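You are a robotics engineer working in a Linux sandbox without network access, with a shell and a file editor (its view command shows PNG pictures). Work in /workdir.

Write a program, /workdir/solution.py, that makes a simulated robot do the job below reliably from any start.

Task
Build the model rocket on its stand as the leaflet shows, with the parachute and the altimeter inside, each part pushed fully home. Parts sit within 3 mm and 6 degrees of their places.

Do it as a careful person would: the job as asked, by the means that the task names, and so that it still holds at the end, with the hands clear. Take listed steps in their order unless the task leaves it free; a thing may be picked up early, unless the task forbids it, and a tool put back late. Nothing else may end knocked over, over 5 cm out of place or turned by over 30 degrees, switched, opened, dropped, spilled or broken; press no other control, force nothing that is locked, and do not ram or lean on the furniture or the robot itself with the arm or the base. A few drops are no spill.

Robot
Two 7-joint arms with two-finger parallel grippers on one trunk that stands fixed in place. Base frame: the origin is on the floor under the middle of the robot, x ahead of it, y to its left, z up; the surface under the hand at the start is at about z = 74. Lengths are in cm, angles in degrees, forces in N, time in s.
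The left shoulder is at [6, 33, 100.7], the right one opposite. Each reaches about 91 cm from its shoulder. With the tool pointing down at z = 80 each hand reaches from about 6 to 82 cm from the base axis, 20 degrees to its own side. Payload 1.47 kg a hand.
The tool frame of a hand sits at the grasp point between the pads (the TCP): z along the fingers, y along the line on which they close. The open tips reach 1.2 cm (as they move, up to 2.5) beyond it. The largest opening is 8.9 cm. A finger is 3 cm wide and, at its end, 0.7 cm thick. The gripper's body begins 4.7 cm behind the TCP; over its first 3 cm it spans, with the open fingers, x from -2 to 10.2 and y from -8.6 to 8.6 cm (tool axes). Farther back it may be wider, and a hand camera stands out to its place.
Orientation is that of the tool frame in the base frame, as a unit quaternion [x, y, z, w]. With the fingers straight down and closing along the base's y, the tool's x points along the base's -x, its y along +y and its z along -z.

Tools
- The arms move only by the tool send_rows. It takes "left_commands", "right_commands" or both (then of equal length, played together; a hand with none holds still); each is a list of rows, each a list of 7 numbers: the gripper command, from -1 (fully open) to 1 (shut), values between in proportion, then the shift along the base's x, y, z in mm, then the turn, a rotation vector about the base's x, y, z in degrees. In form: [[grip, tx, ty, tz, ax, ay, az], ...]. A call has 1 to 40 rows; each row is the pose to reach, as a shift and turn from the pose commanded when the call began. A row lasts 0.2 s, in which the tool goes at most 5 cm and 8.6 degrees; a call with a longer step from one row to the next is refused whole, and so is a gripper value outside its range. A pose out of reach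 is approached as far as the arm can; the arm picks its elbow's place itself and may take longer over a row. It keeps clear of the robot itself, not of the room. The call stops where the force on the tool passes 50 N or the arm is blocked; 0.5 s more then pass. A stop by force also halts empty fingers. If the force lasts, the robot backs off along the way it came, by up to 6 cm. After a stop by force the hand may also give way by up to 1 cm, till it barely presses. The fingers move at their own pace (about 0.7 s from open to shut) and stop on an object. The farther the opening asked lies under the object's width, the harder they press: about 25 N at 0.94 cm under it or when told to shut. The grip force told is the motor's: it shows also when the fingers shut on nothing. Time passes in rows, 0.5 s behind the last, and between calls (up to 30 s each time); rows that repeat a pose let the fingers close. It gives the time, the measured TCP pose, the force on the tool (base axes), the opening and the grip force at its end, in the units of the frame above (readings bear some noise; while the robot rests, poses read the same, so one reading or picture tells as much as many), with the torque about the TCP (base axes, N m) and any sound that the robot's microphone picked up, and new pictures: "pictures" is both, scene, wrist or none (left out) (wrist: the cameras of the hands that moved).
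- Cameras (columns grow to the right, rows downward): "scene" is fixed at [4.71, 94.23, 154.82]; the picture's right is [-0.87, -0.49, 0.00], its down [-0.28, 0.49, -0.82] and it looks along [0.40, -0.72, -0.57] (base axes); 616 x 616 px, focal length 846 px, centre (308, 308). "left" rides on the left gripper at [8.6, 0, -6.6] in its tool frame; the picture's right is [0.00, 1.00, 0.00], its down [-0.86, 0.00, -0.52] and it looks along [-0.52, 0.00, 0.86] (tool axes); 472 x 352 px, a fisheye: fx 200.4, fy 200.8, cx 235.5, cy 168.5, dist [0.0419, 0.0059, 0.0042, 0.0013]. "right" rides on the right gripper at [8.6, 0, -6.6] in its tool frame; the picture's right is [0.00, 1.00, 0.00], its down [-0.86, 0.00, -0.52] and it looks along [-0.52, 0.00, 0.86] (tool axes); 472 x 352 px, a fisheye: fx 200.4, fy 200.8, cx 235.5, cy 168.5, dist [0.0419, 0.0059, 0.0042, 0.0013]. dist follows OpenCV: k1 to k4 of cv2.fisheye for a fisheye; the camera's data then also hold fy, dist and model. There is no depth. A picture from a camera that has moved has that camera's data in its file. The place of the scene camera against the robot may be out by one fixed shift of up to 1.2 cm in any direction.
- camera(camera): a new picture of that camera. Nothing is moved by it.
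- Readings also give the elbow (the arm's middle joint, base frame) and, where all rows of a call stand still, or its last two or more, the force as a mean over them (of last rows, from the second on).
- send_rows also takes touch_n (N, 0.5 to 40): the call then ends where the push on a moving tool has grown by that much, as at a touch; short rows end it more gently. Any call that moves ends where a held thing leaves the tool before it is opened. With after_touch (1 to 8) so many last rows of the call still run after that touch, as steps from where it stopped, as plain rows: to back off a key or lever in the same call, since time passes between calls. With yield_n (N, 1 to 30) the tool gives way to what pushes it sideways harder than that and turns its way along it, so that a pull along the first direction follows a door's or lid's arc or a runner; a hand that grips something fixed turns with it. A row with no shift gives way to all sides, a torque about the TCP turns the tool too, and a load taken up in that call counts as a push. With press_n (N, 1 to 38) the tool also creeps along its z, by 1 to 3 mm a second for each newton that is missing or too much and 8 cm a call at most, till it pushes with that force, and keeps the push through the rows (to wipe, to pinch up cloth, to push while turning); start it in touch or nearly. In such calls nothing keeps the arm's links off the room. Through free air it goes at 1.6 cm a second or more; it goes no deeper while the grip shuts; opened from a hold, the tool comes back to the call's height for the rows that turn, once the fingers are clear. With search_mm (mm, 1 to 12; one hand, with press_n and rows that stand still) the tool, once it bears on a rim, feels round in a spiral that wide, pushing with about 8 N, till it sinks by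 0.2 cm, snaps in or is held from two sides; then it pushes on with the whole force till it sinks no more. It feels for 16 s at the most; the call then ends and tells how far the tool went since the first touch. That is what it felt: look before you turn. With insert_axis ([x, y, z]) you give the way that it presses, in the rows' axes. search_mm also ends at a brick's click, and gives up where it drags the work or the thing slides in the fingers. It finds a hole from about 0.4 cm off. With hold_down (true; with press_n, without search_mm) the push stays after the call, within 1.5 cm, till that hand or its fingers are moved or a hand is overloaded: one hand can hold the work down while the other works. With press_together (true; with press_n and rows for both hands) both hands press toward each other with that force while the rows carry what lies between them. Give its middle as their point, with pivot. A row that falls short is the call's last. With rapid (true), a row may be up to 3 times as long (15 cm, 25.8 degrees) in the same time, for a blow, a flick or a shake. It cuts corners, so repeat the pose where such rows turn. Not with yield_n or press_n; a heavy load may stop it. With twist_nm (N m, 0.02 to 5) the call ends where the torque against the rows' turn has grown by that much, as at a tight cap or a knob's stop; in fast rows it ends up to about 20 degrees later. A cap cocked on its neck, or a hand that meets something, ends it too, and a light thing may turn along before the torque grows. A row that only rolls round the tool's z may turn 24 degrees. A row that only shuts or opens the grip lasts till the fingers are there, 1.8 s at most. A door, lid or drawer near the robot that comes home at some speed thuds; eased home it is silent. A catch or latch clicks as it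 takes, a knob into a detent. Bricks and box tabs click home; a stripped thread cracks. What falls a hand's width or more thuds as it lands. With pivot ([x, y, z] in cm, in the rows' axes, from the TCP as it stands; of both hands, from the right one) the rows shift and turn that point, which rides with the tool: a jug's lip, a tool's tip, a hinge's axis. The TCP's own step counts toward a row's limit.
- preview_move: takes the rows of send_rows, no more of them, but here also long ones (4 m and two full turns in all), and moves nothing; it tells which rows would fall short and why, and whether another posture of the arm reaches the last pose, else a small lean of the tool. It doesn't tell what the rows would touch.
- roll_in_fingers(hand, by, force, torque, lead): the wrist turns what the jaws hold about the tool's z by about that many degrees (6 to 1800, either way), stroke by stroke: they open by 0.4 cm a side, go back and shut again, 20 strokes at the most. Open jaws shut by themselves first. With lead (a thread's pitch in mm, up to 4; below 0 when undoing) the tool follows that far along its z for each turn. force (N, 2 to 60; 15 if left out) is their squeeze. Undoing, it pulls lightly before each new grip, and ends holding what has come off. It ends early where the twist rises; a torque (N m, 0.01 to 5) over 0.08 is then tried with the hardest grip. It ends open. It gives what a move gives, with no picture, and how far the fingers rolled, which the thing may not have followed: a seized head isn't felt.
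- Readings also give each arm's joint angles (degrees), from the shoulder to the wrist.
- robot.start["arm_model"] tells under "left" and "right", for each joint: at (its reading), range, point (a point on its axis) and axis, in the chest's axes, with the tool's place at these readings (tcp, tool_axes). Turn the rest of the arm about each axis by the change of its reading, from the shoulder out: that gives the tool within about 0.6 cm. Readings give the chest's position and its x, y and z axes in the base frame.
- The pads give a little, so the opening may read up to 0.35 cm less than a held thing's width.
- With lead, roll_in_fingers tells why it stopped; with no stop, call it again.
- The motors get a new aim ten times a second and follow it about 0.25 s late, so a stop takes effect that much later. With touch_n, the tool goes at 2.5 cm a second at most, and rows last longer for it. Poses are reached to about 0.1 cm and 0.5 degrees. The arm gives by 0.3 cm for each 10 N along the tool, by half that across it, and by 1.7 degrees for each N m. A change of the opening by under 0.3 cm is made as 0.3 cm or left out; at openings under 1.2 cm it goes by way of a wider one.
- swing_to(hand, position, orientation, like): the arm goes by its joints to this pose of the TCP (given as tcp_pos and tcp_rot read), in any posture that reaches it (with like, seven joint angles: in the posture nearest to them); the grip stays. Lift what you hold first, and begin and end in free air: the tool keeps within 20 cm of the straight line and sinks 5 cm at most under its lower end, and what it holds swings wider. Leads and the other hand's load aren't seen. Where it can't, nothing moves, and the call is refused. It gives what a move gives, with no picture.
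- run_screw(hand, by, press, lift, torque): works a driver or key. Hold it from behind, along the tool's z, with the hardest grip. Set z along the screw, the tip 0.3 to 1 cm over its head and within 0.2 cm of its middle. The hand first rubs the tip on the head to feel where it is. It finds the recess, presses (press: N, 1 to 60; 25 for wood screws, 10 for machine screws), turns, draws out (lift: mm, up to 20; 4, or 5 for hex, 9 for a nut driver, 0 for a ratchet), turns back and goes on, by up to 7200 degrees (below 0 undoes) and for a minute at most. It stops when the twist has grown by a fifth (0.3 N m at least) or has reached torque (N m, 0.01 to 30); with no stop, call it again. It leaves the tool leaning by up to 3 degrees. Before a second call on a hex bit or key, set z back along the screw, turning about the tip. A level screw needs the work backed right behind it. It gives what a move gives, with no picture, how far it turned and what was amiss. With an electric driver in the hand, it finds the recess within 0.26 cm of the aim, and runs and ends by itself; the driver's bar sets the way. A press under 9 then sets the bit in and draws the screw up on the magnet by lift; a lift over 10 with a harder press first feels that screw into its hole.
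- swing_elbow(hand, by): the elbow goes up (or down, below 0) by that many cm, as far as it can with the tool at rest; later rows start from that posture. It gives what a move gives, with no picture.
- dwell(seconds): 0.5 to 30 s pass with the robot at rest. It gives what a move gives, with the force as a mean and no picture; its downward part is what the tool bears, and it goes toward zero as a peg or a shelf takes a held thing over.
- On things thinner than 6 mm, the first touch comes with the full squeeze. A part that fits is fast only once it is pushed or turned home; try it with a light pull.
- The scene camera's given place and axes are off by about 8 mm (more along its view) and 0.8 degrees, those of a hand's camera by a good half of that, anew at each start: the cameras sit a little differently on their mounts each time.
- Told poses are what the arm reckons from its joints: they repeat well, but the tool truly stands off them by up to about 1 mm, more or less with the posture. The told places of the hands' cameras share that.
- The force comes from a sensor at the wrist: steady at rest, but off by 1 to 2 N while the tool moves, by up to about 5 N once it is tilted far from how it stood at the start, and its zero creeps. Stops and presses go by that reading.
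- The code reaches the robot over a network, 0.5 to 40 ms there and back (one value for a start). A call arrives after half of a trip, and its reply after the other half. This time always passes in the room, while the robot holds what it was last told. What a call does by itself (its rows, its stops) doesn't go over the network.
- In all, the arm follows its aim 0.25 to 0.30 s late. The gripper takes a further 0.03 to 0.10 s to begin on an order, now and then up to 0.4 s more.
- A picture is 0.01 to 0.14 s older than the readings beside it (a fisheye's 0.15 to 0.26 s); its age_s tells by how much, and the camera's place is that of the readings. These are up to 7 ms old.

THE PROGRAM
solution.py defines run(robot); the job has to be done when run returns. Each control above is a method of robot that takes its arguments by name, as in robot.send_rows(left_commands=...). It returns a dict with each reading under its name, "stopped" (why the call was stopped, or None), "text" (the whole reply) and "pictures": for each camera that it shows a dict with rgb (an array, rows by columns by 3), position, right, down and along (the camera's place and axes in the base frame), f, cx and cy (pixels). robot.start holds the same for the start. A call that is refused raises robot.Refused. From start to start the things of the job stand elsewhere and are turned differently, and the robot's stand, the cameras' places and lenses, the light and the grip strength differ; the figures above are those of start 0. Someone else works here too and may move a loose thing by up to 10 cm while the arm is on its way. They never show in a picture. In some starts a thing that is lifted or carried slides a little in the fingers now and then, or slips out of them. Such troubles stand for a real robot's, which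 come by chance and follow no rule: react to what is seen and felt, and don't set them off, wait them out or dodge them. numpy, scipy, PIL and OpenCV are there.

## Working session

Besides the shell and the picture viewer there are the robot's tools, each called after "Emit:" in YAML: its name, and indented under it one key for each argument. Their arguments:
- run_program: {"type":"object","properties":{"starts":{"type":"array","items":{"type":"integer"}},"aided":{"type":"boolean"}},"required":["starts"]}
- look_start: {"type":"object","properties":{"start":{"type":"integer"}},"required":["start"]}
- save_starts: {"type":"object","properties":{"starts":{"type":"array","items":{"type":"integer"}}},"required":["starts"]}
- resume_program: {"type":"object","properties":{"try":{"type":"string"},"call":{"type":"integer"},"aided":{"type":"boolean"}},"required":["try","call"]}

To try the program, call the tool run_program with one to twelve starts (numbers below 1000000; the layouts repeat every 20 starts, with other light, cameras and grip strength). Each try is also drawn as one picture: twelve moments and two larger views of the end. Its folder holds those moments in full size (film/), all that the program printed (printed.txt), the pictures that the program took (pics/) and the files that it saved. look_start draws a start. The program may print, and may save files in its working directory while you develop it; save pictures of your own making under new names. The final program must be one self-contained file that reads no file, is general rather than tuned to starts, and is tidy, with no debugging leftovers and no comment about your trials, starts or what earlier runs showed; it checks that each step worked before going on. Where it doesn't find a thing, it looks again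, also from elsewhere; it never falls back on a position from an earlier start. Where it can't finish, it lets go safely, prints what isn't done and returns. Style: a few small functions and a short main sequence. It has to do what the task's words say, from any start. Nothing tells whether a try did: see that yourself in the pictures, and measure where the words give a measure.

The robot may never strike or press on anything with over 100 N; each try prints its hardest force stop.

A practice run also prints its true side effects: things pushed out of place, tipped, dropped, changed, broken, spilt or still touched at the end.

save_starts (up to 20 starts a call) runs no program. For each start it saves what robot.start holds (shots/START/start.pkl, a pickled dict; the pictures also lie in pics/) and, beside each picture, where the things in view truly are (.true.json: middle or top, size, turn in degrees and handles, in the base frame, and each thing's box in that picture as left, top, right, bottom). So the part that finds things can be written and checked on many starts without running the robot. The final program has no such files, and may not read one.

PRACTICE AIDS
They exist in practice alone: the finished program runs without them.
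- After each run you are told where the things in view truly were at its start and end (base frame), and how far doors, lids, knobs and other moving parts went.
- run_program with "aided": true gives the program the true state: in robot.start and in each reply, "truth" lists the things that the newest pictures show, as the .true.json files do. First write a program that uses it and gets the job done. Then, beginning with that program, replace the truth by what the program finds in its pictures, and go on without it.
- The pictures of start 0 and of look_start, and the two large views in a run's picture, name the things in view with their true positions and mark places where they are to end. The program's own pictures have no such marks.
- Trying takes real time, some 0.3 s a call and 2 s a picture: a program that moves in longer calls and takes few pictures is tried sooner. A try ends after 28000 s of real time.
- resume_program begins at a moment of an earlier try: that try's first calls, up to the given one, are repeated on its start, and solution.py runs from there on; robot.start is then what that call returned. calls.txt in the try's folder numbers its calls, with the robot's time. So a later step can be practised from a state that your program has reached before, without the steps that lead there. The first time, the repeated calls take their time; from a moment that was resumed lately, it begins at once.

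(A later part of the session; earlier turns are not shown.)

```bash
cd /workdir && wc -l d/vision.py d/things.py d/arms.py d/job.py && cat d/job.py
```

```text
  327 d/vision.py
   85 d/things.py
  135 d/arms.py
  546 d/job.py
 1093 total


# ---------------------------------------------------------------- the bench

class Bench:
    """The arms, the things, the parts that are still to be fitted, and the first pictures."""

    def __init__(self, robot):
        self.arms = [Arm(robot, 'left'), Arm(robot, 'right')]
        self.stand, self.tail, self.holder = fixtures()
        self.parts = rocket_parts()
        self.todo, self.views = list(self.parts), []

    def others(self, thing):
        return [t for t in [self.stand, self.tail, self.holder, *self.parts] if t is not thing and t.pose is not None]

    def other_arm(self, arm):
        return self.arms[arm is self.arms[0]]

    def safe_height(self, arm, *poses):
        """The lowest height at which the hand, with its load, passes over all that is near its way."""
        way = np.linspace(poses[0][:3, 3], poses[-1][:3, 3], 20)
        tops = [t.top() for t in self.others(arm.load) if apart(way, t.centre()).min() < 15]
        return max(tops + [BENCH + 6]) + 3.5 + (arm.load.underside(arm.hold) - arm.hold[2, 3] if arm.load else 1)

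    def park(self, *arms):
        for arm in arms or self.arms:
            if not arm.load and norm(arm.row(arm.home)) > 20:
                arm.move(arm.route(arm.home, max(self.safe_height(arm, arm.pose, arm.home) + 5, 103))[0], rest=1)
                arm.swing_home()

    def go(self, arm, pose):
        """Takes the hand there, once the other one is out of the way."""
        self.park(self.other_arm(arm))
        arm.travel(pose, self.safe_height(arm, arm.pose, pose))

    def look(self, arm, pose):
        """A picture from that pose, or from as near as the hand gets."""
        with suppress(OutOfReach):
            self.go(arm, pose)
        view = arm.look()
        self.views = (self.views + [view])[:20]
        return view

    def seen_free(self, points):
        """For each point, whether pictures show the bare bench right through it."""
        pixels = [view.project(points) for view in self.views]
        return sum(view.shows(p) * sample(view.likeness('bench'), p) for view, p in zip(self.views, pixels)) > 1.3

    def spots(self, heights=(0,)):
        """Where a thing may be: on the bench as it was seen, and in the gaps that things made in it."""
        spots = grid((45, 0), 50)
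        bare = cv2.medianBlur(self.seen_free(spots).reshape(round(len(spots) ** 0.5), -1).astype(np.uint8), 3)
        bare = cv2.morphologyEx(bare, cv2.MORPH_CLOSE, np.ones((19, 19))).ravel() > 0
        return np.vstack([spots[bare] + height * UP for height in heights])

    def room(self, points, thing):
        """How far the points stay off all but this thing."""
        return min([t.distance(points).min() for t in self.others(thing) if apart(points, t.centre()).min() < 16] + [9])


# ---------------------------------------------------------------- finding things

def survey(bench, turn=0):
    """Pictures of the whole bench, three by each hand."""
    bench.park()
    stations = [(38, 29, 20), (48, 8, 20), (42, 12, 170)]
    return [bench.look(arm, frame((x, arm.sign * y, 108), arm.sign * (yaw + turn))) for arm in bench.arms for x, y, yaw in stations]


def surveys(bench, views):
    """These pictures, then new ones from other sides."""
    yield views
    for turn in (50, 100):
        yield survey(bench, turn)


def look_round(bench, point):
    """Close pictures of the point from four sides; from higher up where something unknown stands behind it."""
    bench.park()
    arm = min(bench.arms, key=lambda arm: apart(arm.centre, point))
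    behind = np.array([[*point[:2], BENCH + 10] + 14 * heading(yaw) for yaw in range(-90, 91, 10)])
    height = max(bench.safe_height(arm, frame(point)), point[2] + 11, BENCH + (12 if bench.seen_free(behind).all() else 27))
    return [bench.look(arm, frame((*point[:2], height), arm.sign * yaw) @ frame((-2, 0, 0))) for yaw in (30, 115, 200, 285)]


def seek(bench, thing, views, fallen):
    """Searches the whole bench for the thing and measures it from close by; gives those pictures."""
    others, heights = bench.others(thing), (0, 2) if fallen else (0,)
    spots = bench.spots(heights)
    on_rocket = grid(bench.tail.pose[:3, 3], 4, np.arange(1, thing.mouth + 1)).reshape(-1, 3)
    for views in surveys(bench, views):
        rough = locate(views, thing, np.vstack([spots, on_rocket]), others, fallen)
        if rough is not None:
            middle = placed(rough, thing.middle)
            views = look_round(bench, middle)
            thing.pose = locate(views, thing, np.vstack([grid(middle, 4, heights), on_rocket]), others, fallen, rough)
            if thing.pose is None: note('seek', thing.name, middle, err(thing))  #D
            if thing.pose is not None:
                if wrong_way_round(views, thing, thing.pose):
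                    thing.pose = upended(thing, thing.pose)
                note('seek', thing.name, middle, err(thing))  #D
                return views
            spots = spots[apart(spots, middle) > 4]
    raise Trouble(f'the {thing.name} was not found')


def calibrate(bench, arm):
    """Corrects the camera's mount from pictures all round the stand, and measures the tail and its slots."""
    bench.park()
    ring = [(30, 0, 0, 88), (30, 7, 0, 88), (90, 4, 4, 90), (150, 8, 0, 87), (190, 0, 0, 96), (240, 2, -4, 88), (270, 8, 0, 88)]
    pose = frame(bench.stand.pose[:3, 3])
    views = [bench.look(arm, frame((*pose[:2, 3], z), arm.sign * yaw) @ frame((ahead, aside, 0))) for yaw, ahead, aside, z in ring]
    pose, _ = fit(views, [DISC], pose, [X, Y], (16, 8), calibrate=True)
    pose, share = fit(views, [DISC, BORE], pose, [X, Y], calibrate=True)
    if share < 0.4:
        raise Trouble('the stand could not be measured')
    turns = [fit(views, SLOTS, frame(pose[:3, 3], yaw), [YAW]) for yaw in range(-60, 60, 10)]
    arm.axis = bench.stand.pose = bench.tail.pose = max(turns, key=lambda result: result[1])[0]
    note('calibrated', arm.side, share, arm.mount, arm.axis[:3, 3], yaw_of(arm.axis), max(t[1] for t in turns))  #D


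def find_fins(bench, views):
    """Finds the holder, which may stand either way round, and the fins in it; the next fin is the last to get one."""
    fins = [thing for thing in bench.todo if not thing.round]
    views = seek(bench, bench.holder, views, fallen=False)
    rows = [[fit(views, fins[0].pieces, bench.holder.pose @ frame(yaw=way) @ frame((-2.78, y, 0.8)), [X, Y], (4, 2))
             for y in (4.5, 0, -4.5)] for way in (0, 180)]
    row = max(rows, key=lambda fits: sum(share for _, share in fits))
    note('fins', np.array([[share for _, share in fits] for fits in rows]).ravel())  #D
    poses = [pose for pose, share in row if share > 0.25]
    for fin, pose in zip(fins[::-1], poses + [None] * 3):
        fin.pose = pose


def first_look(bench):
    """Finds the stand, calibrates both cameras on it, and finds the parts as they stand."""
    first = survey(bench)
    for views in surveys(bench, first):
        bench.stand.pose = locate(views, bench.stand, bench.spots(), [])
        if bench.stand.pose is not None:
            break
    else:
        raise Trouble('the stand was not found')
    for arm in bench.arms[::-1]:
        calibrate(bench, arm)
    find_fins(bench, first)
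    for part in bench.todo:
        if part.round:
            part.pose = locate(first, part, bench.spots(), bench.others(part))
            note('found', part.name, err(part))  #D
    find_missing(bench, first)


def find_missing(bench, views):
    for part in bench.todo:
        if part.pose is None:
            seek(bench, part, views, fallen=True)


def take_stock(bench):
    """Looks the bench over again, and finds whatever has moved or fallen."""
    if bench.todo[0].pose is None and seated(bench, bench.todo[0]):
        bench.todo.pop(0)
    views = survey(bench)
    for part in bench.todo:
        if part.pose is not None: note('   stock', part.name, fit(views, part.pieces, part.pose, level(part.pose), (3, 2))[1], err(part))  #D
        if part.pose is not None and fit(views, part.pieces, part.pose, level(part.pose), (3, 2))[1] < 0.25:
            part.pose = None
    if any(part.pose is None and not part.round for part in bench.todo):
        find_fins(bench, views)
    find_missing(bench, views)


# ---------------------------------------------------------------- picking up and putting down

def seat_of(arm, thing):
    return frame(arm.axis[:3, 3] + thing.seat * UP) if thing.round else arm.axis @ frame(yaw=thing.slot) @ frame((2.02, 0, thing.seat))


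def side_grasps(thing):
    """Poses of the fingertips on a fallen thing: at its foot, which leaves its top free, or on both its ends."""
    if thing.round:
        foot = [frame((0.9 * sine, 0, thing.hold[2] - 2.6 - 1.5 * sine), pitch=-angle)
                for angle, sine in ((90, 1), (110, 0.94), (135, 0.7))]
        ends = [frame((0.9, 0, thing.middle[2]), pitch=-90)]
    else:
        foot = [frame((2.9, 0.38 * face, z), 90 * face, -angle) for face in (1, -1) for z in (0.3, 1, 1.8) for angle in (70, 90, 110)]
        ends = [frame((1.2, 0.38 * face, 2.5), 90 * face, -90) for face in (1, -1)]
    return [tips @ frame(yaw=yaw + turn) for places, yaw in ((foot, 0), (ends, 90)) for tips in places for turn in (0, 180)]


def grasps(thing):
    """The ways to take the thing from above, each as the thing's pose and the hand's pose in it."""
    hands = [frame(thing.hold, 180, lean) for lean in ((0, -20) if thing.round else (0,))]
    hands += [tips @ frame(tip_length(thing.width(tips)) * UP) for tips in side_grasps(thing) if thing.width(tips) < WIDEST - SPARE]
    poses = [thing.pose @ frame(yaw=spin) for spin in range(0, 360, 15 if thing.round else 360)]
    return [(pose, hand) for pose in poses for hand in hands if (pose @ hand)[2, 2] > 0.65]


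def by_top(hand):
    return hand[2, 2] > 0.5


def by_ends(hand):
    return abs(hand[2, 1]) > 0.5


def hover(thing, hand):
    """The hand's pose in the thing's frame from which it comes down on it."""
    return hand @ frame((placed(inv(hand), thing.corners)[:, 2].max() + 4.5) * UP)


def drag(bench, thing):
    """Draws the thing into the open under the shut fingertips, and not the same way twice."""
    corners, shape, middle = placed(thing.pose, thing.corners), hand_shape(0), thing.centre()
    arm = min(bench.arms, key=lambda arm: apart(arm.centre, middle))
    ways = [heading(yaw) for yaw in range(0, 360, 15) if heading(yaw) @ thing.dragged < 0.3]
    way = thing.dragged = max(ways, key=lambda way: sum(
        bench.room(corners + k * way, thing) + 3 * bench.seen_free(corners + (k + 4) * way).mean() for k in (1, 3, 6)))
    hands = [frame(middle + way * k + tip_length(0) * UP, yaw) for k in (0, 0.8) for yaw in range(0, 360, 15)]
    hand = min(hands, key=lambda h: 4 * ramp(bench.room(placed(h, shape), thing), 2, -1) + arm.strain(h))
    note('DRAG', thing.name, middle, way, bench.room(placed(hand, shape), thing))  #D
    arm.opening = 0
    bench.go(arm, raised(hand, thing.top() - middle[2] + 2))
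    thing.pose = None
    arm.move(raised(hand, -0.3), step=0.4, touch_n=2.5)
    arm.move(frame(6 * way) @ arm.aim, step=0.5, press_n=3)
    arm.move(raised(arm.aim, 6), step=1)
    arm.opening = WIDEST


def best_grasp(bench, thing):
    """The arm and the grasp with the most room, well within reach. Where there is none, the thing is moved."""
    options = []
    for pose, hand in grasps(thing):
        shape, at = hand_shape(thing.width(hand) + SPARE), pose @ hand
        points = np.vstack([placed(at, shape), placed(pose @ hover(thing, hand), shape)])
        room, unknown = bench.room(points, thing), np.mean(~bench.seen_free(points[points[:, 2] < at[2, 3] + 8]))
        if room < (0.2 if by_top(hand) else -0.2) or points[:, 2].min() < BENCH:
            continue
        for arm in bench.arms:
            fitter = arm if by_top(hand) else bench.other_arm(arm)
            strain = arm.strain(at) + (0 if thing.round else fitter.strain(seat_of(fitter, thing) @ frame(thing.hold, 180)))
            way = apart(arm.centre, at[:3, 3]) / 200 + abs(arm.twist(at) + 60) / 1000
            cost = 4 * ramp(room, 2, 0) ** 2 + 4 * unknown + 10 * (1 - at[2, 2]) + 2 * strain + way + 3 * by_ends(hand)
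            options.append((cost, arm, pose, hand))
    bench.park()
    for cost, arm, pose, hand in sorted(options, key=lambda option: option[0])[:20]:
        if arm.reaches(pose @ hand, 90):
            note('grasp', thing.name, arm.side, 'yaw', yaw_of(pose @ hand), 'up', (pose @ hand)[2, 2], 'rel', hand[2, 2], 'cost', cost, 'room', bench.room(placed(pose @ hand, hand_shape(thing.width(hand) + SPARE)), thing))  #D
            return arm, pose, hand
    drag(bench, thing)
    raise Trouble(f'there was no room to take the {thing.name}')


def confirm(thing, view, hand, reaches):
    """Corrects the thing's pose from a picture by the hand that is about to take it."""
    pose, share = fit([view], thing.pieces, thing.pose, level(inv(hand)), reaches)
    step = (inv(thing.pose) @ pose)[:3, 3]  #D
    moved, thing.pose = norm((pose - thing.pose)[:3, 3]), pose
    note('   confirm', thing.name, share, step, err(thing))  #D
    if share < 0.3 or moved > 1.5:
        thing.pose = None
        raise Trouble(f'the {thing.name} is not where it was')


def take(bench, arm, thing, hand):
    """Comes down on the thing, checking its place on the way, and shuts the fingers on it."""
    above, width = hover(thing, hand), thing.width(hand)
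    arm.opening = width + SPARE
    bench.go(arm, thing.pose @ above)
    confirm(thing, arm.look(), hand, (10, 5, 3, 2))
    arm.move(thing.pose @ above @ frame(-1.5 * UP))
    arm.move(thing.pose @ hand, step=1, touch_n=4)
    if norm((arm.pose - thing.pose @ hand)[:3, 3]) > 0.5:
        thing.pose = None
        raise Trouble(f'the fingers met something at the {thing.name}')
    confirm(thing, arm.look(), hand, (6, 3, 2))
    arm.grip(0)
    note('   shut', arm.gap, arm.force)  #D
    if not -0.65 < arm.gap - width < 0.3:
        thing.pose = None
        raise Trouble(f'the fingers did not get the {thing.name}')
    arm.load, arm.hold = thing, inv(hand)
    arm.hold[[X, Z], 3] += (placed(inv(arm.pose), thing.centre()) - placed(arm.hold, thing.middle))[[X, Z]]


def hand_over(bench, giver):
    """Holds out a thing that had fallen over, for the other hand to take by its top; gives that arm."""
    thing, taker = giver.load, bench.other_arm(giver)
    tip = np.clip(np.degrees(np.arctan2(-giver.hold[0, 2], giver.hold[2, 2])), -115, 115)
    meeting = frame((42, -10 * giver.sign, 100 + abs(tip) / 10), 90 * np.sign(tip) * giver.sign)
    bench.go(giver, meeting)
    giver.move(meeting @ frame(pitch=tip))
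    thing.pose = giver.held()
    take(bench, taker, thing, frame(thing.hold, 180))
    giver.load = None
    giver.grip(giver.gap + SPARE)
    giver.move(giver.aim @ frame(25 * UP))
    giver.move(giver.aim @ frame(pitch=-tip))
    return taker


def lift(bench, thing):
    """Takes the thing up in whichever way it can be had; gives the arm."""
    arm, thing.pose, hand = best_grasp(bench, thing)
    take(bench, arm, thing, hand)
    arm.move(raised(arm.aim, 2), step=0.7)
    return arm


def pick(bench, thing):
    """Gives an arm that holds the thing by its top."""
    arm = lift(bench, thing)
    if by_ends(inv(arm.hold)):
        raise Trouble(f'the {thing.name} has to be taken anew')
    return arm if by_top(arm.hold) else hand_over(bench, arm)


def touch(arm, pose, way, step):
    """Moves the held thing along `way` till it meets something, which it should at `pose`; notes how it has slid."""
    if arm.carry(frame(way) @ pose, step=step, touch_n=2.5):
        return False
    slid = way * (way @ (arm.held() - pose)[:3, 3])
    arm.hold = inv(arm.pose) @ frame(-slid) @ arm.held()
    note('   touch', -slid @ pose[:3, :3], arm.force)  #D
    return True


def withdraw(arm, rise):
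    """Opens the fingers and lifts them clear."""
    arm.load = None
    arm.grip(max(arm.gap + SPARE if arm.opening == 0 else 0, arm.opening))
    arm.move(raised(arm.aim, rise), step=1.5)
    arm.opening = WIDEST


def release(arm):
    arm.load.pose = arm.held()
    withdraw(arm, arm.load.top() + 4.5 - arm.pose[2, 3])


def free_spot(bench, arm):
    """The nearest bare place on the bench, away from the rocket and with room for the hand."""
    axis, patch = bench.tail.pose[:3, 3], turned((0, 0), (2, 0), (4, 0), (6, 0), sides=12)

    def cost(spot):
        return (20 * np.mean(~bench.seen_free(spot + patch)) + 4 * ramp(bench.room(spot[None] + 0.5 * UP, arm.load), 7, 3)
                + 3 * ramp(spot[0] - axis[0], 0, 10) + 3 * ramp(spot[0], 36, 26) + 3 * ramp(arm.sign * spot[1], -10, -20)
                + 3 * ramp(apart(spot, arm.centre), 55, 66) + apart(spot, arm.pose[:3, 3]) / 20)
    return min((axis + radius * heading(yaw) for radius in (15, 18, 21, 24) for yaw in range(0, 360, 10)), key=cost)


def put_down(bench, arm):
    """Sets the held thing down on a free spot: upright, or as it was taken if it had fallen over."""
    thing, spot, shape = arm.load, free_spot(bench, arm), hand_shape(arm.gap + SPARE)
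    stance = frame() if by_top(arm.hold) else frame(-arm.hold[:3, 3]) @ arm.hold
    hands = [frame(spot + thing.underside(stance) * UP, yaw) @ stance @ inv(arm.hold) for yaw in range(0, 360, 15)]
    hand = min(hands, key=lambda h: 4 * ramp(bench.room(placed(h, shape), thing), 3, 0) + 2 * arm.strain(h)
               + abs(arm.twist(h) - arm.wrist) / 300)
    note('aside', thing.name, spot, yaw_of(hand))  #D
    bench.go(arm, raised(hand, 3.5))
    touch(arm, hand @ arm.hold, -UP, 0.3)
    release(arm)


def let_go(bench):
    """Frees both hands without dropping anything."""
    for arm in sorted(bench.arms, key=lambda arm: arm.load is not None):
        if arm.load:
            put_down(bench, arm)
        elif arm.opening < WIDEST:
            withdraw(arm, 5)


# ---------------------------------------------------------------- putting together

TRIES = [(0, 0), (0, -1), (0, 1), (1, 0), (-1, 0), (1, -1), (1, 1), (0, -2), (0, 2)]


def measure_hold(arm, view, free):
    before = arm.held()
    pose, share = fit([view], arm.load.pieces, before, free, (5, 3, 2))
    note('   in hand', arm.load.name, share, (inv(before) @ pose)[:3, 3], 'gap', arm.gap, held(arm))  #D
    if share > 0.2 and apart(pose[:3, 3], before[:3, 3]) < 0.6:
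        arm.hold = inv(arm.pose) @ pose


def line_up_fin(bench, arm):
    """Sees how the tail is turned, and feels its top and its shoulder with the fin's root; gives the seat."""
    fin = arm.load
    bench.go(arm, seat_of(arm, fin) @ frame((-10.6, 0, 14.5), 180))
    view = arm.look()
    measure_hold(arm, view, [Y])
    axis, share = fit([view], [DISC, BORE, *SLOTS], arm.axis, [X, Y, YAW])
    note('   axis', share, (inv(arm.axis @ frame(yaw=fin.slot)) @ axis)[:2, 3], yaw_of(axis), tail_yaw())  #D
    if share < 0.4:
        raise Trouble('the tail is not where it was')
    arm.axis = frame(arm.axis[:3, 3], yaw_of(axis))
    seat = seat_of(arm, fin)
    arm.carry(seat @ frame((-1, 0, 10.6)))
    if not touch(arm, seat @ frame((-1, 0, 7.1)), -UP, 0.3):
        raise Trouble(f'the {fin.name} did not meet the top of the tail')
    for x, z in ((-1, 7.6), (0.9, 7.6), (0.9, 6.2)):
        arm.carry(seat @ frame((x, 0, z)))
    if not touch(arm, seat @ frame((-0.12, 0, 6.2)), -seat[:3, 0], 0.08):
        raise Trouble(f'the {fin.name} did not meet the side of the tail')
    return seat


def line_up_part(bench, arm):
    """Feels the rim with the part's foot, and sees the part and the rim in one picture; gives the seat."""
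    part = arm.load
    seats = [seat_of(arm, part) @ frame(yaw=yaw) for yaw in range(0, 360, 15)]
    seat = min(seats, key=lambda s: abs(arm.twist(s @ inv(arm.hold)) - np.clip(arm.wrist, -100, 100)))
    rim = seat @ frame((0, 0.6 if part.push else 1.0, part.mouth - part.seat))
    bench.go(arm, raised(rim, 3.5) @ inv(arm.hold))
    touch(arm, rim, -UP, 0.3)
    arm.carry(raised(rim, 3))
    view = arm.look()
    measure_hold(arm, view, [X, Y])
    for below in bench.parts:
        if below not in bench.todo and abs(below.top() - rim[2, 3]) < 0.3:
            pose, share = fit([view], below.pieces, raised(seat, below.seat - part.seat), [X, Y])
            note('   mouth', share, (inv(seat) @ pose)[:2, 3])  #D
            if share > 0.3:
                return raised(pose, part.seat - below.seat)
    return seat


def settle(arm, pose):
    """Brings the held thing to the pose, as closely as the arm can."""
    for _ in range(3):
        arm.carry(pose)
        if apart(arm.held()[:3, 3], pose[:3, 3]) < 0.04:
            break


def lower(arm, height, push, zero, step=0.5):
    """Lowers the held thing, giving way to side forces; tells whether it got to `height` before it bore `push`."""
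    for _ in range(30):
        force, left = arm.force - zero, arm.held()[2, 3] - height
        note('      z %.2f' % arm.held()[2, 3], arm.held()[:2, 3], force)  #D
        if force[2] > push or left < 0.1:
            break
        drop = min(step, left, 0.3 if force[2] > 1 else step)
        arm.move(frame([*np.clip(0.025 * force[:2], -0.2, 0.2), -drop]) @ arm.aim, step=0.18, rest=2)
    return left < 0.1 and force[2] <= push


def find_opening(arm, mouth, zero):
    """Tries spot after spot with a light tap, lifting in between so that nothing is dragged along."""
    spacing, depth, tap, step = (0.25, 0.8, 3.5, 0.3) if arm.load.round else (0.13, 0.45, 0.9, 0.15)
    for x, y in TRIES:
        settle(arm, mouth @ frame((spacing * x, spacing * y, 0.3)))
        if lower(arm, mouth[2, 3] - depth, tap, zero, step):
            note('entered', arm.load.name, arm.side, TRIES.index((x, y)), (inv(mouth) @ arm.held())[:2, 3])  #D
            return True
        arm.move(raised(arm.pose, 0.4))
    return False


def push_home(arm, seat):
    """Lowers the held thing into its opening and presses it onto its seat; tells whether it got there."""
    thing, mouth = arm.load, raised(seat, arm.load.mouth - arm.load.seat)
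    arm.carry(raised(mouth, 1))
    zero = arm.force
    if not find_opening(arm, mouth, zero):
        return False
    if not thing.push:
        deepest = mouth[2, 3] + tip_length(arm.gap) + arm.hold[2, 3]
        lower(arm, deepest + 0.1, 2, zero)
        return arm.held()[2, 3] < deepest + 0.5
    lower(arm, seat[2, 3] - 1, thing.push, zero)
    short = arm.held()[2, 3] - seat[2, 3]
    note('home', short, arm.force - zero)  #D
    arm.move(raised(arm.aim, arm.pose[2, 3] - arm.aim[2, 3]))
    return abs(short) < 0.35


def turn_back(bench, arm):
    """If the tail has been turned on its stand, turns it back by the fin that is now in it, play and all."""
    turn, hand = yaw_of(bench.tail.pose) - yaw_of(arm.axis), inv(arm.axis) @ arm.aim
    if abs(turn) > 2:
        note('TURN', turn)  #D
        arm.move(arm.axis @ frame(yaw=turn + 2 * np.sign(turn)) @ hand)
        arm.axis = arm.axis @ frame(yaw=turn)
        arm.move(arm.axis @ hand)


def seated(bench, thing):
    """Looks from above and from the side whether the thing sits in its place."""
    arm = min(bench.arms, key=lambda arm: apart(arm.pose[:3, 3], bench.tail.pose[:3, 3]))
    thing.pose, axis = seat_of(arm, thing), arm.axis[:2, 3]
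    above = frame((*axis, bench.safe_height(arm, thing.pose)), yaw_of(arm.pose) - 50 * arm.sign * np.sign(arm.wrist))
    views = [bench.look(arm, above @ frame((ahead, 0, 0))) for ahead in (8.6, -3)]
    pose, share = fit(views, thing.pieces, thing.pose, [X, Y, Z])
    note('seated', thing.name, share, (pose - thing.pose)[:3, 3], err(thing), tail_yaw())  #D
    off = (pose - thing.pose)[:3, 3]
    if share < 0.32 or apart(off, 0) > 0.6 or abs(off[2]) > 0.4 or wrong_way_round(views, thing, pose):
        thing.pose = None
    return thing.pose is not None


def install(bench, thing):
    arm = pick(bench, thing)
    line_up = line_up_part if thing.round else line_up_fin
    if not any(push_home(arm, line_up(bench, arm)) for _ in range(2)):
        raise Trouble(f'the {thing.name} does not go in')
    if not thing.round:
        turn_back(bench, arm)
    release(arm)
    if not seated(bench, thing):
        raise Trouble(f'the {thing.name} does not sit in its place')
    bench.todo.remove(thing)


def build(bench):
    """Fits the remaining parts in their order; those that stand where the fins go are set aside first."""
    for part in bench.todo:
        if part.round and not bench.todo[0].round and apart(part.centre(), bench.tail.centre()) < 11:
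            put_down(bench, lift(bench, part))
    while bench.todo:
        install(bench, bench.todo[0])


def run(robot):
    robot = Spy(robot)  #D
    bench, troubles = Bench(robot), Counter()
    SPY['bench'] = bench  #D
    while bench.todo and max(troubles.values(), default=0) < 6 and sum(troubles.values()) < 24:
        try:
            let_go(bench)
            (take_stock if bench.arms[0].axis is not None else first_look)(bench)
            build(bench)
        except (Trouble, robot.Refused) as trouble:
            print('Trouble:', trouble)
            note('TROUBLE', trouble)  #D
            troubles[str(trouble)] += 1
        except Exception: note('TROUBLE', traceback.format_exc()); break  #D
    with suppress(Trouble, robot.Refused):
        let_go(bench)
        bench.park()
    print('Not fitted: ' + ', '.join(thing.name for thing in bench.todo) if bench.todo else 'The rocket is built.')
    robot.save()  #D
```

```bash
cd /workdir && cat d/arms.py d/things.py
```

```text
# ---------------------------------------------------------------- the arms

WIDEST = 8.88
SPARE = 1.6                             # by which open fingers are wider than the thing
FLIP = np.diag([-1.0, 1.0, -1.0])       # between the tool's axes and the hand's (z up, x away from the camera)


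class Trouble(Exception):
    """A step did not work out."""


class OutOfReach(Trouble):
    """An arm fell short of where it was sent."""


def tip_length(gap):
    return np.sqrt(5.5 ** 2 - (gap / 2 - 0.89) ** 2) - 3.0


def hand_shape(gap):
    """Points that fill the gripper, in the hand's frame: fingers, knuckles, camera, housing and its bracket."""
    tips, side = -tip_length(gap), gap / 2
    boxes = [((-1.5, side, tips), (1.5, side + 1.2, 2)), ((-1.5, -side - 1.2, tips), (1.5, -side, 2)),
             ((-2, -side - 4.2, tips + 4), (2, side + 4.2, 7)), ((-10.2, -4, 4.7), (2, 4, 11)),
             ((-4.5, -5.5, 7.7), (4.5, 5.5, 22)), ((4.5, -3, 9.5), (7.5, 3, 16))]
    return np.concatenate([np.stack(np.meshgrid(*np.linspace(low, high, 5).T), -1).reshape(-1, 3) for low, high in boxes])


class Arm:
    """One arm. `pose` is where the hand is, `aim` where it was told to be, `hold` the pose of its load in the hand.

    `axis` is the rocket's place and turn as this arm reckons them.
    """

    def __init__(self, robot, side):
        self.robot, self.side, self.sign = robot, side, 1 if side == 'left' else -1
        self.centre = np.array([6.0, 33.0 * self.sign, 76.0])     # of the ball that the hand reaches, pointing down
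        self.home = frame((44, 40 * self.sign, 116), 60 * self.sign)
        self.mount, self.opening = np.zeros(6), WIDEST
        self.load = self.hold = self.axis = None
        self.read(robot.start)
        self.aim = self.pose

    def read(self, reply):
        self.pose = frame(reply[f'{self.side}_tcp_pos'])
        self.pose[:3, :3] = Rotation.from_quat(reply[f'{self.side}_tcp_rot']).as_matrix() @ FLIP
        self.force = np.array(reply[f'{self.side}_wrist_force'])
        self.gap = reply[f'{self.side}_finger_gap']
        self.wrist = reply[f'{self.side}_joint angles'][6]

    def held(self):
        return self.pose @ self.hold

    def look(self):
        return View(self.robot.camera(camera=self.side)['pictures'][self.side], self.mount)

    def swing_home(self):
        """Goes home by the joints, with the elbow tucked in."""
        quaternion = Rotation.from_matrix(self.home[:3, :3] @ FLIP).as_quat()
        self.read(self.robot.swing_to(hand=self.side, position=self.home[:3, 3].tolist(),
                                      orientation=quaternion.tolist(), like=[-10, -15, 0, 100, 0, 94, -130]))
        self.aim = self.pose

    def row(self, pose):
        return np.array([*(10 * (pose - self.aim)[:3, 3]), *turn_between(self.aim, pose)])

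    def commands(self, rows):
        return {f'{self.side}_commands': [[1 - 2 * self.opening / WIDEST, *map(float, row)] for row in rows]}

    def move(self, pose, step=None, rest=3, **options):
        """Goes straight to the pose, by `step` a row; tells whether the hand got there."""
        row = self.row(pose)
        count = min(int(max(norm(row[:3]) / 10 / (step or (2 if self.load else 4)), norm(row[3:]) / 8)) + 1, 36)
        reply = self.robot.send_rows(**self.commands(row * min(k / count, 1) for k in range(1, count + rest + 1)), **options)
        self.read(reply)
        self.aim = pose
        miss = self.row(self.pose)
        there = not reply['stopped'] and norm(miss[:3]) < 5 and norm(miss[3:]) < 2
        pressing = norm(self.force) > 1.5
        if reply['stopped'] or not (there or pressing):
            self.aim = self.pose
        elif rest and not pressing:
            self.aim = frame(0.04 * miss[:3]) @ pose
            self.aim[:3, :3] = Rotation.from_rotvec(0.4 * miss[3:], degrees=True).as_matrix() @ pose[:3, :3]
        if not there and not pressing and not reply['stopped']: note('   short', self.side, pose[:3, 3], yaw_of(pose), miss)  #D
        if self.load and (self.gap < 0.2 or 'left the tool' in (reply['stopped'] or '')):
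            lost, self.load.pose, self.load = self.load, None, None
            raise Trouble(f'the {lost.name} slipped out of the fingers')
        if reply['stopped'] and 'touch_n' not in options:
            raise Trouble(f'the {self.side} arm met something')
        return there

    def carry(self, pose, **options):
        """Takes the held thing straight to the pose."""
        return self.move(pose @ inv(self.hold), **options)

    def grip(self, opening):
        self.opening = min(opening, WIDEST)
        self.move(self.aim)

    def twist(self, pose):
        """Roughly the last joint's angle with the hand at this pose."""
        x, y, _ = pose[:3, 3] - self.centre
        return wrap(self.sign * (yaw_of(pose) - np.degrees(np.arctan2(y, x))) - 177)

    def strain(self, pose):
        """How near the pose lies to the arm's limits: 0 is easy, 1 is about the end."""
        reach = norm(pose[:3, 3] + 24 * (pose[:3, 2] - UP) - self.centre)
        return max(ramp(abs(self.twist(pose)), 130, 180), 3 * ramp(reach, 66, 81), 3 * ramp(self.sign * pose[1, 3], -16, -34))

    def route(self, pose, height):
        """Up to `height`, across with the hand upright and turning the way that the wrist can, and down to the pose."""
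        start, end = (raised(p, max(height - p[2, 3], 0)) for p in (self.aim, pose))
        for p in (start, end):
            arm = p[:3, 3] - self.centre
            p[:2, 3] -= arm[:2] * max(1 - np.sqrt(max(70 ** 2 - arm[2] ** 2, 1)) / apart(arm, 0), 0)
        turn = wrap(yaw_of(end) - yaw_of(start))
        turn += 360 * round((self.sign * (self.twist(pose) - self.wrist) - turn) / 360)
        across = [frame((start + part * (end - start))[:3, 3], yaw_of(start) + part * turn)
                  for part in np.linspace(0, 1, int(abs(turn) / 120) + 2)]
        return [start, *across, end, pose]

    def reaches(self, pose, height):
        reply = self.robot.preview_move(**self.commands(self.row(p) for p in self.route(pose, height)))
        if 'fall short' in reply['text']: note('   preview', self.side, pose[:3, 3], yaw_of(pose), reply['text'][:200])  #D
        return 'fall short' not in reply['text']

    def travel(self, pose, height):
        for p in self.route(pose, height)[:-1]:
            if norm(self.row(p)) > 5 and not self.move(p, rest=0) and norm((self.pose - p)[:3, 3]) + norm(turn_between(self.pose, p)) / 3 > 5:
                raise OutOfReach(f'the {self.side} arm does not get through')
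        if not self.move(pose):
            raise OutOfReach(f'the {self.side} arm does not get there')


# ---------------------------------------------------------------- the things

DISC = Piece('lit wood', turned((4.6, 1.0)))
BORE = Piece('dark', turned((0.9, 8.8)))
SLOTS = [Piece('grey', placed(frame(yaw=yaw), plate([(1.85, 1.2), (2.49, 1.2), (2.49, 6.8), (1.85, 6.8)], 1.29)))
         for yaw in (0, 120, 240)]


@dataclass(eq=False)
class Thing:
    name: str
    pieces: list                # with its foot at the origin
    hold: tuple = (0, 0, 0)     # where the TCP goes to take it from its top
    seat: float = 0.0           # its foot's height over the bench in the rocket
    mouth: float = 0.0          # the height at which its foot enters
    push: float = 12.0          # what presses it home; 0 if it is let fall to its seat
    slot: float = None          # a fin's direction from the rocket's axis
    round: bool = True
    rolls: tuple = (0, 40, 90)  # the ways in which it can come to rest that look different
    colour: str = None          # by which it is sought, if not that of its first piece
    ridges: tuple = ()          # corner points of what stands out from its pieces
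    pose: np.ndarray = None     # None while its place isn't known
    dragged: tuple = (0, 0, 0)  # the way in which it was last drawn over the bench

    def __post_init__(self):
        self.corners = np.concatenate([piece.corners for piece in self.pieces])
        self.middle = (self.corners.min(0) + self.corners.max(0)) / 2
        self.solids = [np.unique(ConvexHull(np.vstack([corners, corners * [1, 1, 0]])).equations.round(3), axis=0)
                       for corners in (self.corners, *self.ridges)]

    def centre(self):
        return placed(self.pose, self.middle)

    def top(self):
        return placed(self.pose, self.corners)[:, 2].max()

    def distance(self, points):
        points = placed(inv(self.pose), points)
        return np.min([(points @ faces[:, :3].T + faces[:, 3]).max(1) for faces in self.solids], 0)

    def underside(self, pose):
        """How far it reaches under the origin of that pose."""
        return max(-(self.corners @ pose[2, :3]).min(), 0)

    def width(self, hand):
        """Between the fingers of a hand that has this pose in the thing's frame."""
        return np.ptp(self.corners @ hand[:3, 1])

    def attitudes(self, fallen):
        """Its poses at rest over the origin."""
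        poses = [frame(yaw=yaw, roll=roll) for roll in (self.rolls if fallen else [0])
                 for yaw in range(0, 360, 360 if self.round and roll % 180 == 0 else 15)]
        return [frame(self.underside(pose) * UP - placed(pose, self.middle) * [1, 1, 0]) @ pose for pose in poses]


def fixtures():
    return (Thing('stand', [DISC]), Thing('tail', [Piece('grey', turned((2.4, 8.8)))]),
            Thing('fin holder', [Piece('lit wood', plate([(-4, 0.8), (0, 0.8), (4, 0.8)], 14))], round=False,
                  ridges=[plate([(-2.3, 1.7), (2.3, 1.7)], 1.2) + (0, y, 0) for y in (-4.5, 0, 4.5)]))


def rocket_parts():
    """In the leaflet's order."""
    fin = [Piece('red', plate([(0.1, 0), (5.8, 0), (5.8, 1.7), (0.8, 5), (0.1, 5)], 0.4)),
           Piece('red', plate([(0, 0), (0.3, 0), (0.3, 5), (0, 5)], 0.8))]
    tube = [Piece('white', turned((2.16, 0), (2.16, 9))), Piece('dark', turned((1.93, 9))),
            Piece('red', turned((2.16, 1.35), (2.16, 2.05))), Piece('red', turned((2.16, 6.93), (2.16, 7.63)))]
    parachute = [Piece('orange', turned((1.25, 0), (1.6, 0.6), (1.6, 4.36), (1.48, 4.8)))]
    coupler = [Piece('blue', turned((1.72, 0), (1.92, 0.4), (1.92, 3.1), (1.8, 3.47))),
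               Piece('blue', turned((2.15, 1.2), (2.15, 2.4))), Piece('dark', turned((1.17, 3.47)))]
    altimeter = [Piece('green', turned((1.09, 0), (1.09, 2.68))), Piece('dark', turned((1.09, 2.68), (1.09, 3.24))),
                 Piece('red', turned((0.27, 3.3)))]
    nose = [Piece('red', turned((2.15, 1.25), (2.13, 3.2), (2.0, 4.2), (1.69, 5.2), (1.17, 6.2), (0.64, 7.0), (0.05, 7.75))),
            Piece('red', turned((1.72, 0), (1.92, 0.4), (1.92, 1.25)))]
    return [
        *(Thing(f'fin {n + 1}', fin, (2.6, 0, 3.76), 1.7, 6.8, 6.0, 120 * n, False, (0, 90, -90)) for n in range(3)),
        Thing('body tube', tube, (0, 0, 7.0), 6.8, 8.8),
        Thing('parachute', parachute, (0, 0, 6.3), 8.8, 15.8, 0.0),
        Thing('coupler', coupler, (0, 0, 3.7), 14.6, 15.8, rolls=(0, 40, 90, 180)),
        Thing('altimeter', altimeter, (0, 0, 3.9), 17.0, 18.1, 6.0, rolls=(0, 40, 90, 180), colour='capped green'),
        Thing('clear tube', [Piece('tinted', turned((2.14, 0), (2.14, 5.6)))], (0, 0, 4.2), 17.0, 18.1, colour='clear'),
        Thing('nose cone', nose, (0, 0, 3.75), 21.35, 22.6),
    ]
```

```bash
cd /workdir && cat d/vision.py
```

```text
"""Builds the model rocket: three fins, body tube, parachute, coupler, altimeter, clear tube, nose.

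Lengths are in cm, angles in degrees, forces in N. Poses are 4x4 matrices in the base frame.
Everything is found with the two hand cameras, by fitting the parts' outlines to the pictures.
"""
from collections import Counter
from contextlib import suppress
from dataclasses import dataclass
from itertools import islice

import cv2
import numpy as np
from numpy.linalg import inv, norm
from scipy.ndimage import gaussian_filter1d, map_coordinates
from scipy.optimize import least_squares
from scipy.spatial import ConvexHull
from scipy.spatial.transform import Rotation

BENCH = 74.0
UP = np.array([0.0, 0.0, 1.0])
X, Y, Z, ROLL, PITCH, YAW = range(6)


# ---------------------------------------------------------------- geometry

def wrap(angle):
    return (angle + 180) % 360 - 180


def heading(yaw):
    return np.array([np.cos(np.radians(yaw)), np.sin(np.radians(yaw)), 0.0])


def frame(at=(0, 0, 0), yaw=0.0, pitch=0.0, roll=0.0):
    pose = np.eye(4)
    pose[:3, :3] = Rotation.from_euler('ZYX', [yaw, pitch, roll], degrees=True).as_matrix()
    pose[:3, 3] = at
    return pose


def raised(pose, by):
    return frame(by * UP) @ pose


def nudge(pose, step):
    """The pose after a shift and turn (six numbers) along its own axes."""
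    change = frame(step[:3])
    change[:3, :3] = Rotation.from_rotvec(step[3:], degrees=True).as_matrix()
    return pose @ change


def placed(pose, points):
    return np.asarray(points, float) @ pose[:3, :3].T + pose[:3, 3]


def yaw_of(pose):
    return np.degrees(np.arctan2(-pose[0, 1], pose[1, 1]))


def turn_between(a, b):
    return Rotation.from_matrix(b[:3, :3] @ a[:3, :3].T).as_rotvec(degrees=True)


def level(pose):
    """The pose's own axes of shift and turn that keep it level."""
    upward = abs(pose[2, :3]).argmax()
    return [axis for axis in (X, Y, Z) if axis != upward] + [ROLL + upward]


def apart(a, b):
    """Horizontal distance."""
    return norm((np.asarray(a) - b)[..., :2], axis=-1)


def grid(middle, radius, heights=(0,)):
    """Spots on and over the bench, all round the middle."""
    ticks = np.arange(-radius, radius, 0.7)
    return np.array([(middle[0] + x, middle[1] + y, BENCH + z) for x in ticks for y in ticks for z in heights])


def turned(*profile, sides=48):
    """Corner points of a body of revolution, from (radius, height) pairs."""
    ring = np.array([heading(a) for a in np.arange(sides) * 360 / sides])
    return np.concatenate([radius * ring + height * UP for radius, height in profile])


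def plate(corners, thickness):
    """Corner points of an upright plate, from (x, z) pairs."""
    return np.array([(x, y, z) for x, z in corners for y in (-thickness / 2, thickness / 2)])


# ---------------------------------------------------------------- vision

def ramp(value, zero, one):
    return np.clip((value - zero) / (one - zero), 0, 1)


def sample(image, pixels):
    return map_coordinates(image, [pixels[..., 1], pixels[..., 0]], order=1, mode='nearest')


class View:
    """One picture of a hand camera. `mount` is that camera's shared correction (shift, turn)."""

    def __init__(self, picture, mount):
        self.picture, self.mount, self.maps = picture, mount, {}
        axes = np.array([picture['right'], picture['down'], picture['along']]).T
        self.told = frame(picture['position'])
        self.told[:3, :3] = Rotation.from_matrix(axes).as_matrix()
        self.rgb = picture['rgb'].astype(np.float32)
        log = np.log(cv2.GaussianBlur(self.rgb, (0, 0), 0.8) + 8)
        black = (log.max(2) < np.median(log) - 0.8) & (np.ptp(log, axis=2) < 0.35)
        self.seen = (~black).astype(np.float32)
        below = np.mgrid[-20:21, -20:21, :1].reshape(3, -1).T + [*self.told[:2, 3], BENCH]
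        pixels = self.project(below)
        pixels = pixels[self.shows(pixels)]
        bench = np.stack([sample(log[..., k], pixels) for k in range(3)], 1)
        tint = bench - bench[:, 1:2]
        alike = norm(tint[::5, None] - tint, axis=2) < 0.03
        log -= np.median(bench[alike[alike.sum(1).argmax()]], axis=0).astype(np.float32)
        self.warm, self.blue = log[..., 0] - log[..., 1], log[..., 2] - log[..., 1]
        self.light, self.vivid = log.mean(2), np.hypot(self.warm, self.blue)

    def eye(self, mount=None):
        return nudge(self.told, self.mount if mount is None else mount)

    def project(self, points, mount=None):
        eye, lens = self.eye(mount), self.picture
        v = (points - eye[:3, 3]) @ eye[:3, :3]
        off_axis = np.hypot(v[..., 0], v[..., 1]) + 1e-9
        angle = np.arctan2(off_axis, v[..., 2])
        radius = angle * np.polyval([*lens['dist'][::-1], 1], angle ** 2) / off_axis
        return v[..., :2] * radius[..., None] * [lens['f'], lens['fy']] + [lens['cx'], lens['cy']]

    def inside(self, pixels):
        rows, columns = self.seen.shape
        radius = norm(pixels - [columns / 2, rows / 2], axis=-1)
        return (radius < columns / 2 - 12) & (pixels[..., 1] > 3) & (pixels[..., 1] < rows - 4)

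    def shows(self, pixels):
        return self.inside(pixels) & (sample(self.seen, pixels) > 0.5)

    def likeness(self, colour):
        """How much each pixel looks like the named colour, judged against the bench's."""
        if colour not in self.maps:
            self.maps[colour] = COLOURS[colour](self).astype(np.float32)
        return self.maps[colour]

    def hue(self, middle, width):
        return ramp(abs(wrap(np.degrees(np.arctan2(self.blue, self.warm)) - middle)), width + 8, width - 8)


COLOURS = {
    'red': lambda v: v.hue(-2, 18) * ramp(v.warm, 0.35, 0.8),
    'orange': lambda v: v.hue(-36, 24) * ramp(v.warm, 0.38, 0.62),
    'wood': lambda v: v.hue(-50, 20) * ramp(v.vivid, 0.12, 0.3) * ramp(v.warm, 0.6, 0.45),
    'lit wood': lambda v: 1.3 * v.likeness('wood') * np.exp(v.light),
    'blue': lambda v: v.hue(125, 28) * ramp(v.vivid, 0.25, 0.6),
    'green': lambda v: v.hue(-140, 25) * ramp(v.vivid, 0.15, 0.4),
    'capped green': lambda v: np.maximum(v.likeness('green'), ramp(v.light, -0.3, -0.5) * cv2.dilate(v.likeness('green'), np.ones((25, 25)))),
    'grey': lambda v: ramp(v.vivid, 0.32, 0.15),
    'white': lambda v: ramp(v.warm, 0.025, 0.06) * ramp(v.vivid, 0.35, 0.2),
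    'clear': lambda v: ramp(v.warm, -0.025, -0.06) * ramp(v.vivid, 0.35, 0.2),
    'tinted': lambda v: 1.5 * v.light - 12 * np.hypot(v.warm + 0.15, v.blue - 0.05),
    'bench': lambda v: ramp(v.vivid, 0.07, 0.04) * ramp(v.light, 0.3, 0.2),
    'dark': lambda v: -2 * v.light,
}


class Piece:
    """A convex piece of a thing: its corner points, and the colour inside its outline."""

    def __init__(self, colour, corners):
        self.colour, self.corners = colour, corners
        self.faces = ConvexHull(corners, qhull_options='QJ').equations

    def hides(self, points, eye):
        toward = (eye - points) / norm(eye - points, axis=1, keepdims=True)
        probes = points[:, None] + toward[:, None] * np.array([[0.25], [0.7], [2.0]])
        return ((probes @ self.faces[:, :3].T + self.faces[:, 3]).max(2) < -0.05).any(1)

    def silhouette(self, view, pose):
        """Points round the outline (in the thing's frame), their pixels and outward normals."""
        rays = placed(pose, self.corners) - view.eye()[:3, 3]
        rays = Rotation.align_vectors([UP], [rays.mean(0)])[0].apply(rays)
        flat = rays[:, :2] / np.maximum(rays[:, 2:], 0.5) * view.picture['f']
        hull = cv2.convexHull(flat.astype(np.float32), returnPoints=False).ravel()
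        hull = np.append(hull, hull[0])
        along = np.append(0, np.cumsum(norm(np.diff(flat[hull], axis=0), axis=1)))
        stops = np.linspace(0, along[-1], int(np.clip(along[-1] / 1.5, 12, 110)), endpoint=False)
        points, ahead = (np.stack([np.interp(s, along, self.corners[hull, k]) for k in range(3)], 1)
                         for s in (stops, stops + 0.1))
        pixels = view.project(placed(pose, points))
        normals = (view.project(placed(pose, ahead)) - pixels)[:, ::-1] * [1, -1]
        normals /= norm(normals, axis=1, keepdims=True) + 1e-9
        return points, pixels, normals * np.sign(np.sum((pixels - pixels.mean(0)) * normals))


def outlines(view, pieces, pose):
    """Piece by piece, the stretches of outline that the view can show."""
    eye = placed(inv(pose), view.eye()[:3, 3])
    shapes = {piece: piece.silhouette(view, pose) for piece in pieces}
    for piece, (points, pixels, normals) in shapes.items():
        keep = view.inside(pixels)
        for other, (_, rim, outward) in shapes.items():
            if other is not piece and other.colour == piece.colour:
                keep &= ((pixels[:, None] - rim) * outward).sum(2).max(1) > -0.2
            elif other is not piece:
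                keep &= ~other.hides(points, eye)
        yield piece.colour, points[keep], pixels[keep], normals[keep]


def edges(view, pieces, pose, reach):
    """For each outline point, the best edge within `reach` pixels across it, and whether there is one."""
    found = []
    steps = np.arange(-reach - 2.5, reach + 2.6, 0.5)
    for colour, points, pixels, normals in outlines(view, pieces, pose):
        scan = pixels[:, None] + steps[:, None] * normals[:, None]
        rgb = np.stack([sample(view.rgb[..., k], scan) for k in range(3)], -1)
        slope = gaussian_filter1d(gaussian_filter1d(rgb, 1.6, axis=1, order=1), 0.7, axis=0)
        slope = 2 * norm(slope, axis=2)
        like = sample(view.likeness(colour), scan)
        here = slope[:, 4:-4]
        worth = here / (here + 8) * ramp(like[:, :-8] - like[:, 8:], 0.1, 0.6)
        worth *= (here >= slope[:, 3:-5]) & (here > slope[:, 5:-3])
        best = (worth * (1 - 0.5 * (steps[4:-4] / (reach + 0.5)) ** 2)).argmax(1)
        row = np.arange(len(best))
        a, b, c = (slope[row, best + k] for k in (3, 4, 5))
        shift = steps[best + 4] + np.clip(0.25 * (a - c) / (a - 2 * b + c - 1e-6), -0.25, 0.25)
        found.append((points, pixels + shift[:, None] * normals, normals, worth[row, best] > 0.15))
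    return [np.concatenate(column) for column in zip(*found)]


def fit(views, pieces, pose, free, reaches=(6, 3, 2), calibrate=False):
    """Moves `pose` along its `free` axes till the outlines lie on edges; also gives the share that does.

    With `calibrate`, the camera's mount is corrected along with it.
    """
    for reach in reaches:
        matches = [edges(view, pieces, pose, reach) for view in views]

        def moved(x):
            step = np.zeros(6)
            step[free] = x[:len(free)]
            return nudge(pose, step)

        def misses(x):
            mount = x[-6:] if calibrate else None
            return np.concatenate([((view.project(placed(moved(x), points[ok]), mount) - pixels[ok]) * normals[ok]).sum(1)
                                   for view, (points, pixels, normals, ok) in zip(views, matches)] + [0.3 * x])

        start = np.append(np.zeros(len(free)), views[0].mount if calibrate else [])
        result = least_squares(misses, start, loss='cauchy', f_scale=reach / 5, max_nfev=25)
        pose = moved(result.x)
        if calibrate:
            views[0].mount[:] = result.x[-6:]
    count = sum(len(match[0]) for match in matches)
    return pose, np.sum(abs(result.fun[:-len(start)]) < 1) / max(count, 12)


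def unexplained(view, colour, others):
    """The colour's likeness, but not where other things are known to show it."""
    likeness = np.clip(view.likeness(colour), 0, 1)
    for other in others:
        for piece in other.pieces:
            pixels = view.project(placed(other.pose, piece.corners))
            if piece.colour == colour and view.inside(pixels).any():
                cv2.fillConvexPoly(likeness, cv2.convexHull(pixels.round().astype(np.int32)), 0)
    return likeness


def votes(views, maps, probes, weights):
    """For each row of probe points, the weighted sum of the maps there, as a mean over the views that show it."""
    total, count = 0, 0.3
    for view, likeness in zip(views, maps):
        pixels = view.project(probes)
        shown = view.shows(pixels[:, weights > 0]).mean(1) > 0.3
        total, count = total + shown * (sample(likeness, pixels) @ weights), count + shown
    return total / count


def guesses(views, thing, spots, attitudes, others):
    """Poses in which the thing's colour fills its shape and stops at its border, each with its vote, the best first."""
    for other in others:
        spots = spots[other.distance(spots + 0.5 * UP) > 0.3]
    maps = [unexplained(view, thing.colour or thing.pieces[0].colour, others) for view in views]
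    blobs = [cv2.dilate(cv2.blur(likeness, (7, 7)), np.ones((15, 15))) - cv2.blur(likeness, (61, 61)) for likeness in maps]
    spots = spots[np.argsort(-votes(views, blobs, spots[:, None] + UP, np.ones(1)))[:max(1200, 40000 // len(attitudes))]]
    arms = (thing.corners - thing.middle)[::1 + len(thing.corners) // 15]
    probes = thing.middle + np.concatenate([0.45 * arms, 0.8 * arms, arms + 1.2 * arms / (abs(arms).max(0) + 1e-9)])
    weights = np.repeat([0.5, 0.5, -0.7], len(arms)) / len(arms)
    scores = np.array([votes(views, maps, spots[:, None] + placed(a, probes), weights) for a in attitudes])
    while scores.size and scores.max() > 0.15:
        turn, spot = np.unravel_index(scores.argmax(), scores.shape)
        yield frame(spots[spot]) @ attitudes[turn], scores[turn, spot]
        alike = [norm(turn_between(attitudes[turn], a)) < 50 for a in attitudes]
        scores[np.ix_(alike, norm(spots - spots[spot], axis=1) < 3)] = 0


def locate(views, thing, spots, others, fallen=False, rough=None):
    """The pose of the thing at one of the spots, or None. If it may have fallen, it may lie or lean any way."""
    best, best_score = None, 0
    found = list(islice(guesses(views, thing, spots, thing.attitudes(fallen), others), 10 if fallen else 4))
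    for guess, vote in found + ([] if rough is None else [(rough, 0.4)]):
        pose, share = fit(views, thing.pieces, guess, level(guess), (14, 7, 3, 2))
        if fallen:
            leaning, its_share = fit(views, thing.pieces, pose, list(range(6)), (12, 8, 5, 3, 2))
            if 0.85 * its_share > share or guess[2, 3] > BENCH + 0.1 + thing.underside(guess):
                pose, share = leaning, 0.85 * its_share
        strayed = apart(spots, placed(pose, thing.middle)).min() > 0.7 or pose[2, 3] - thing.underside(pose) < BENCH - 0.8
        if share > (0.3 if rough is None else 0.38) and share * vote ** 0.3 > best_score and not strayed:
            best, best_score = pose, share * vote ** 0.3
        if fallen: note('      guess', thing.name, placed(pose, thing.middle), pose[:3, 2], 'vote', vote, 'share', share, its_share, strayed)  #D
    return best


def upended(thing, pose):
    return pose @ frame(thing.middle, roll=180) @ frame(-thing.middle)


def wrong_way_round(views, thing, pose):
    """For a thing whose ends differ: whether more of its outlines lie on edges when it is turned end for end."""
    def support(pose):
        pose, share = fit(views, thing.pieces, pose, [X, Y, Z], (5, 3, 2))
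        return (share - 0.25) * sum(len(points) for view in views for _, points, _, _ in outlines(view, thing.pieces, pose))
    if 180 in thing.rolls: note('   ends', thing.name, pose[:3, 2], support(pose), support(upended(thing, pose)))  #D
    return 180 in thing.rolls and support(upended(thing, pose)) > support(pose)
```

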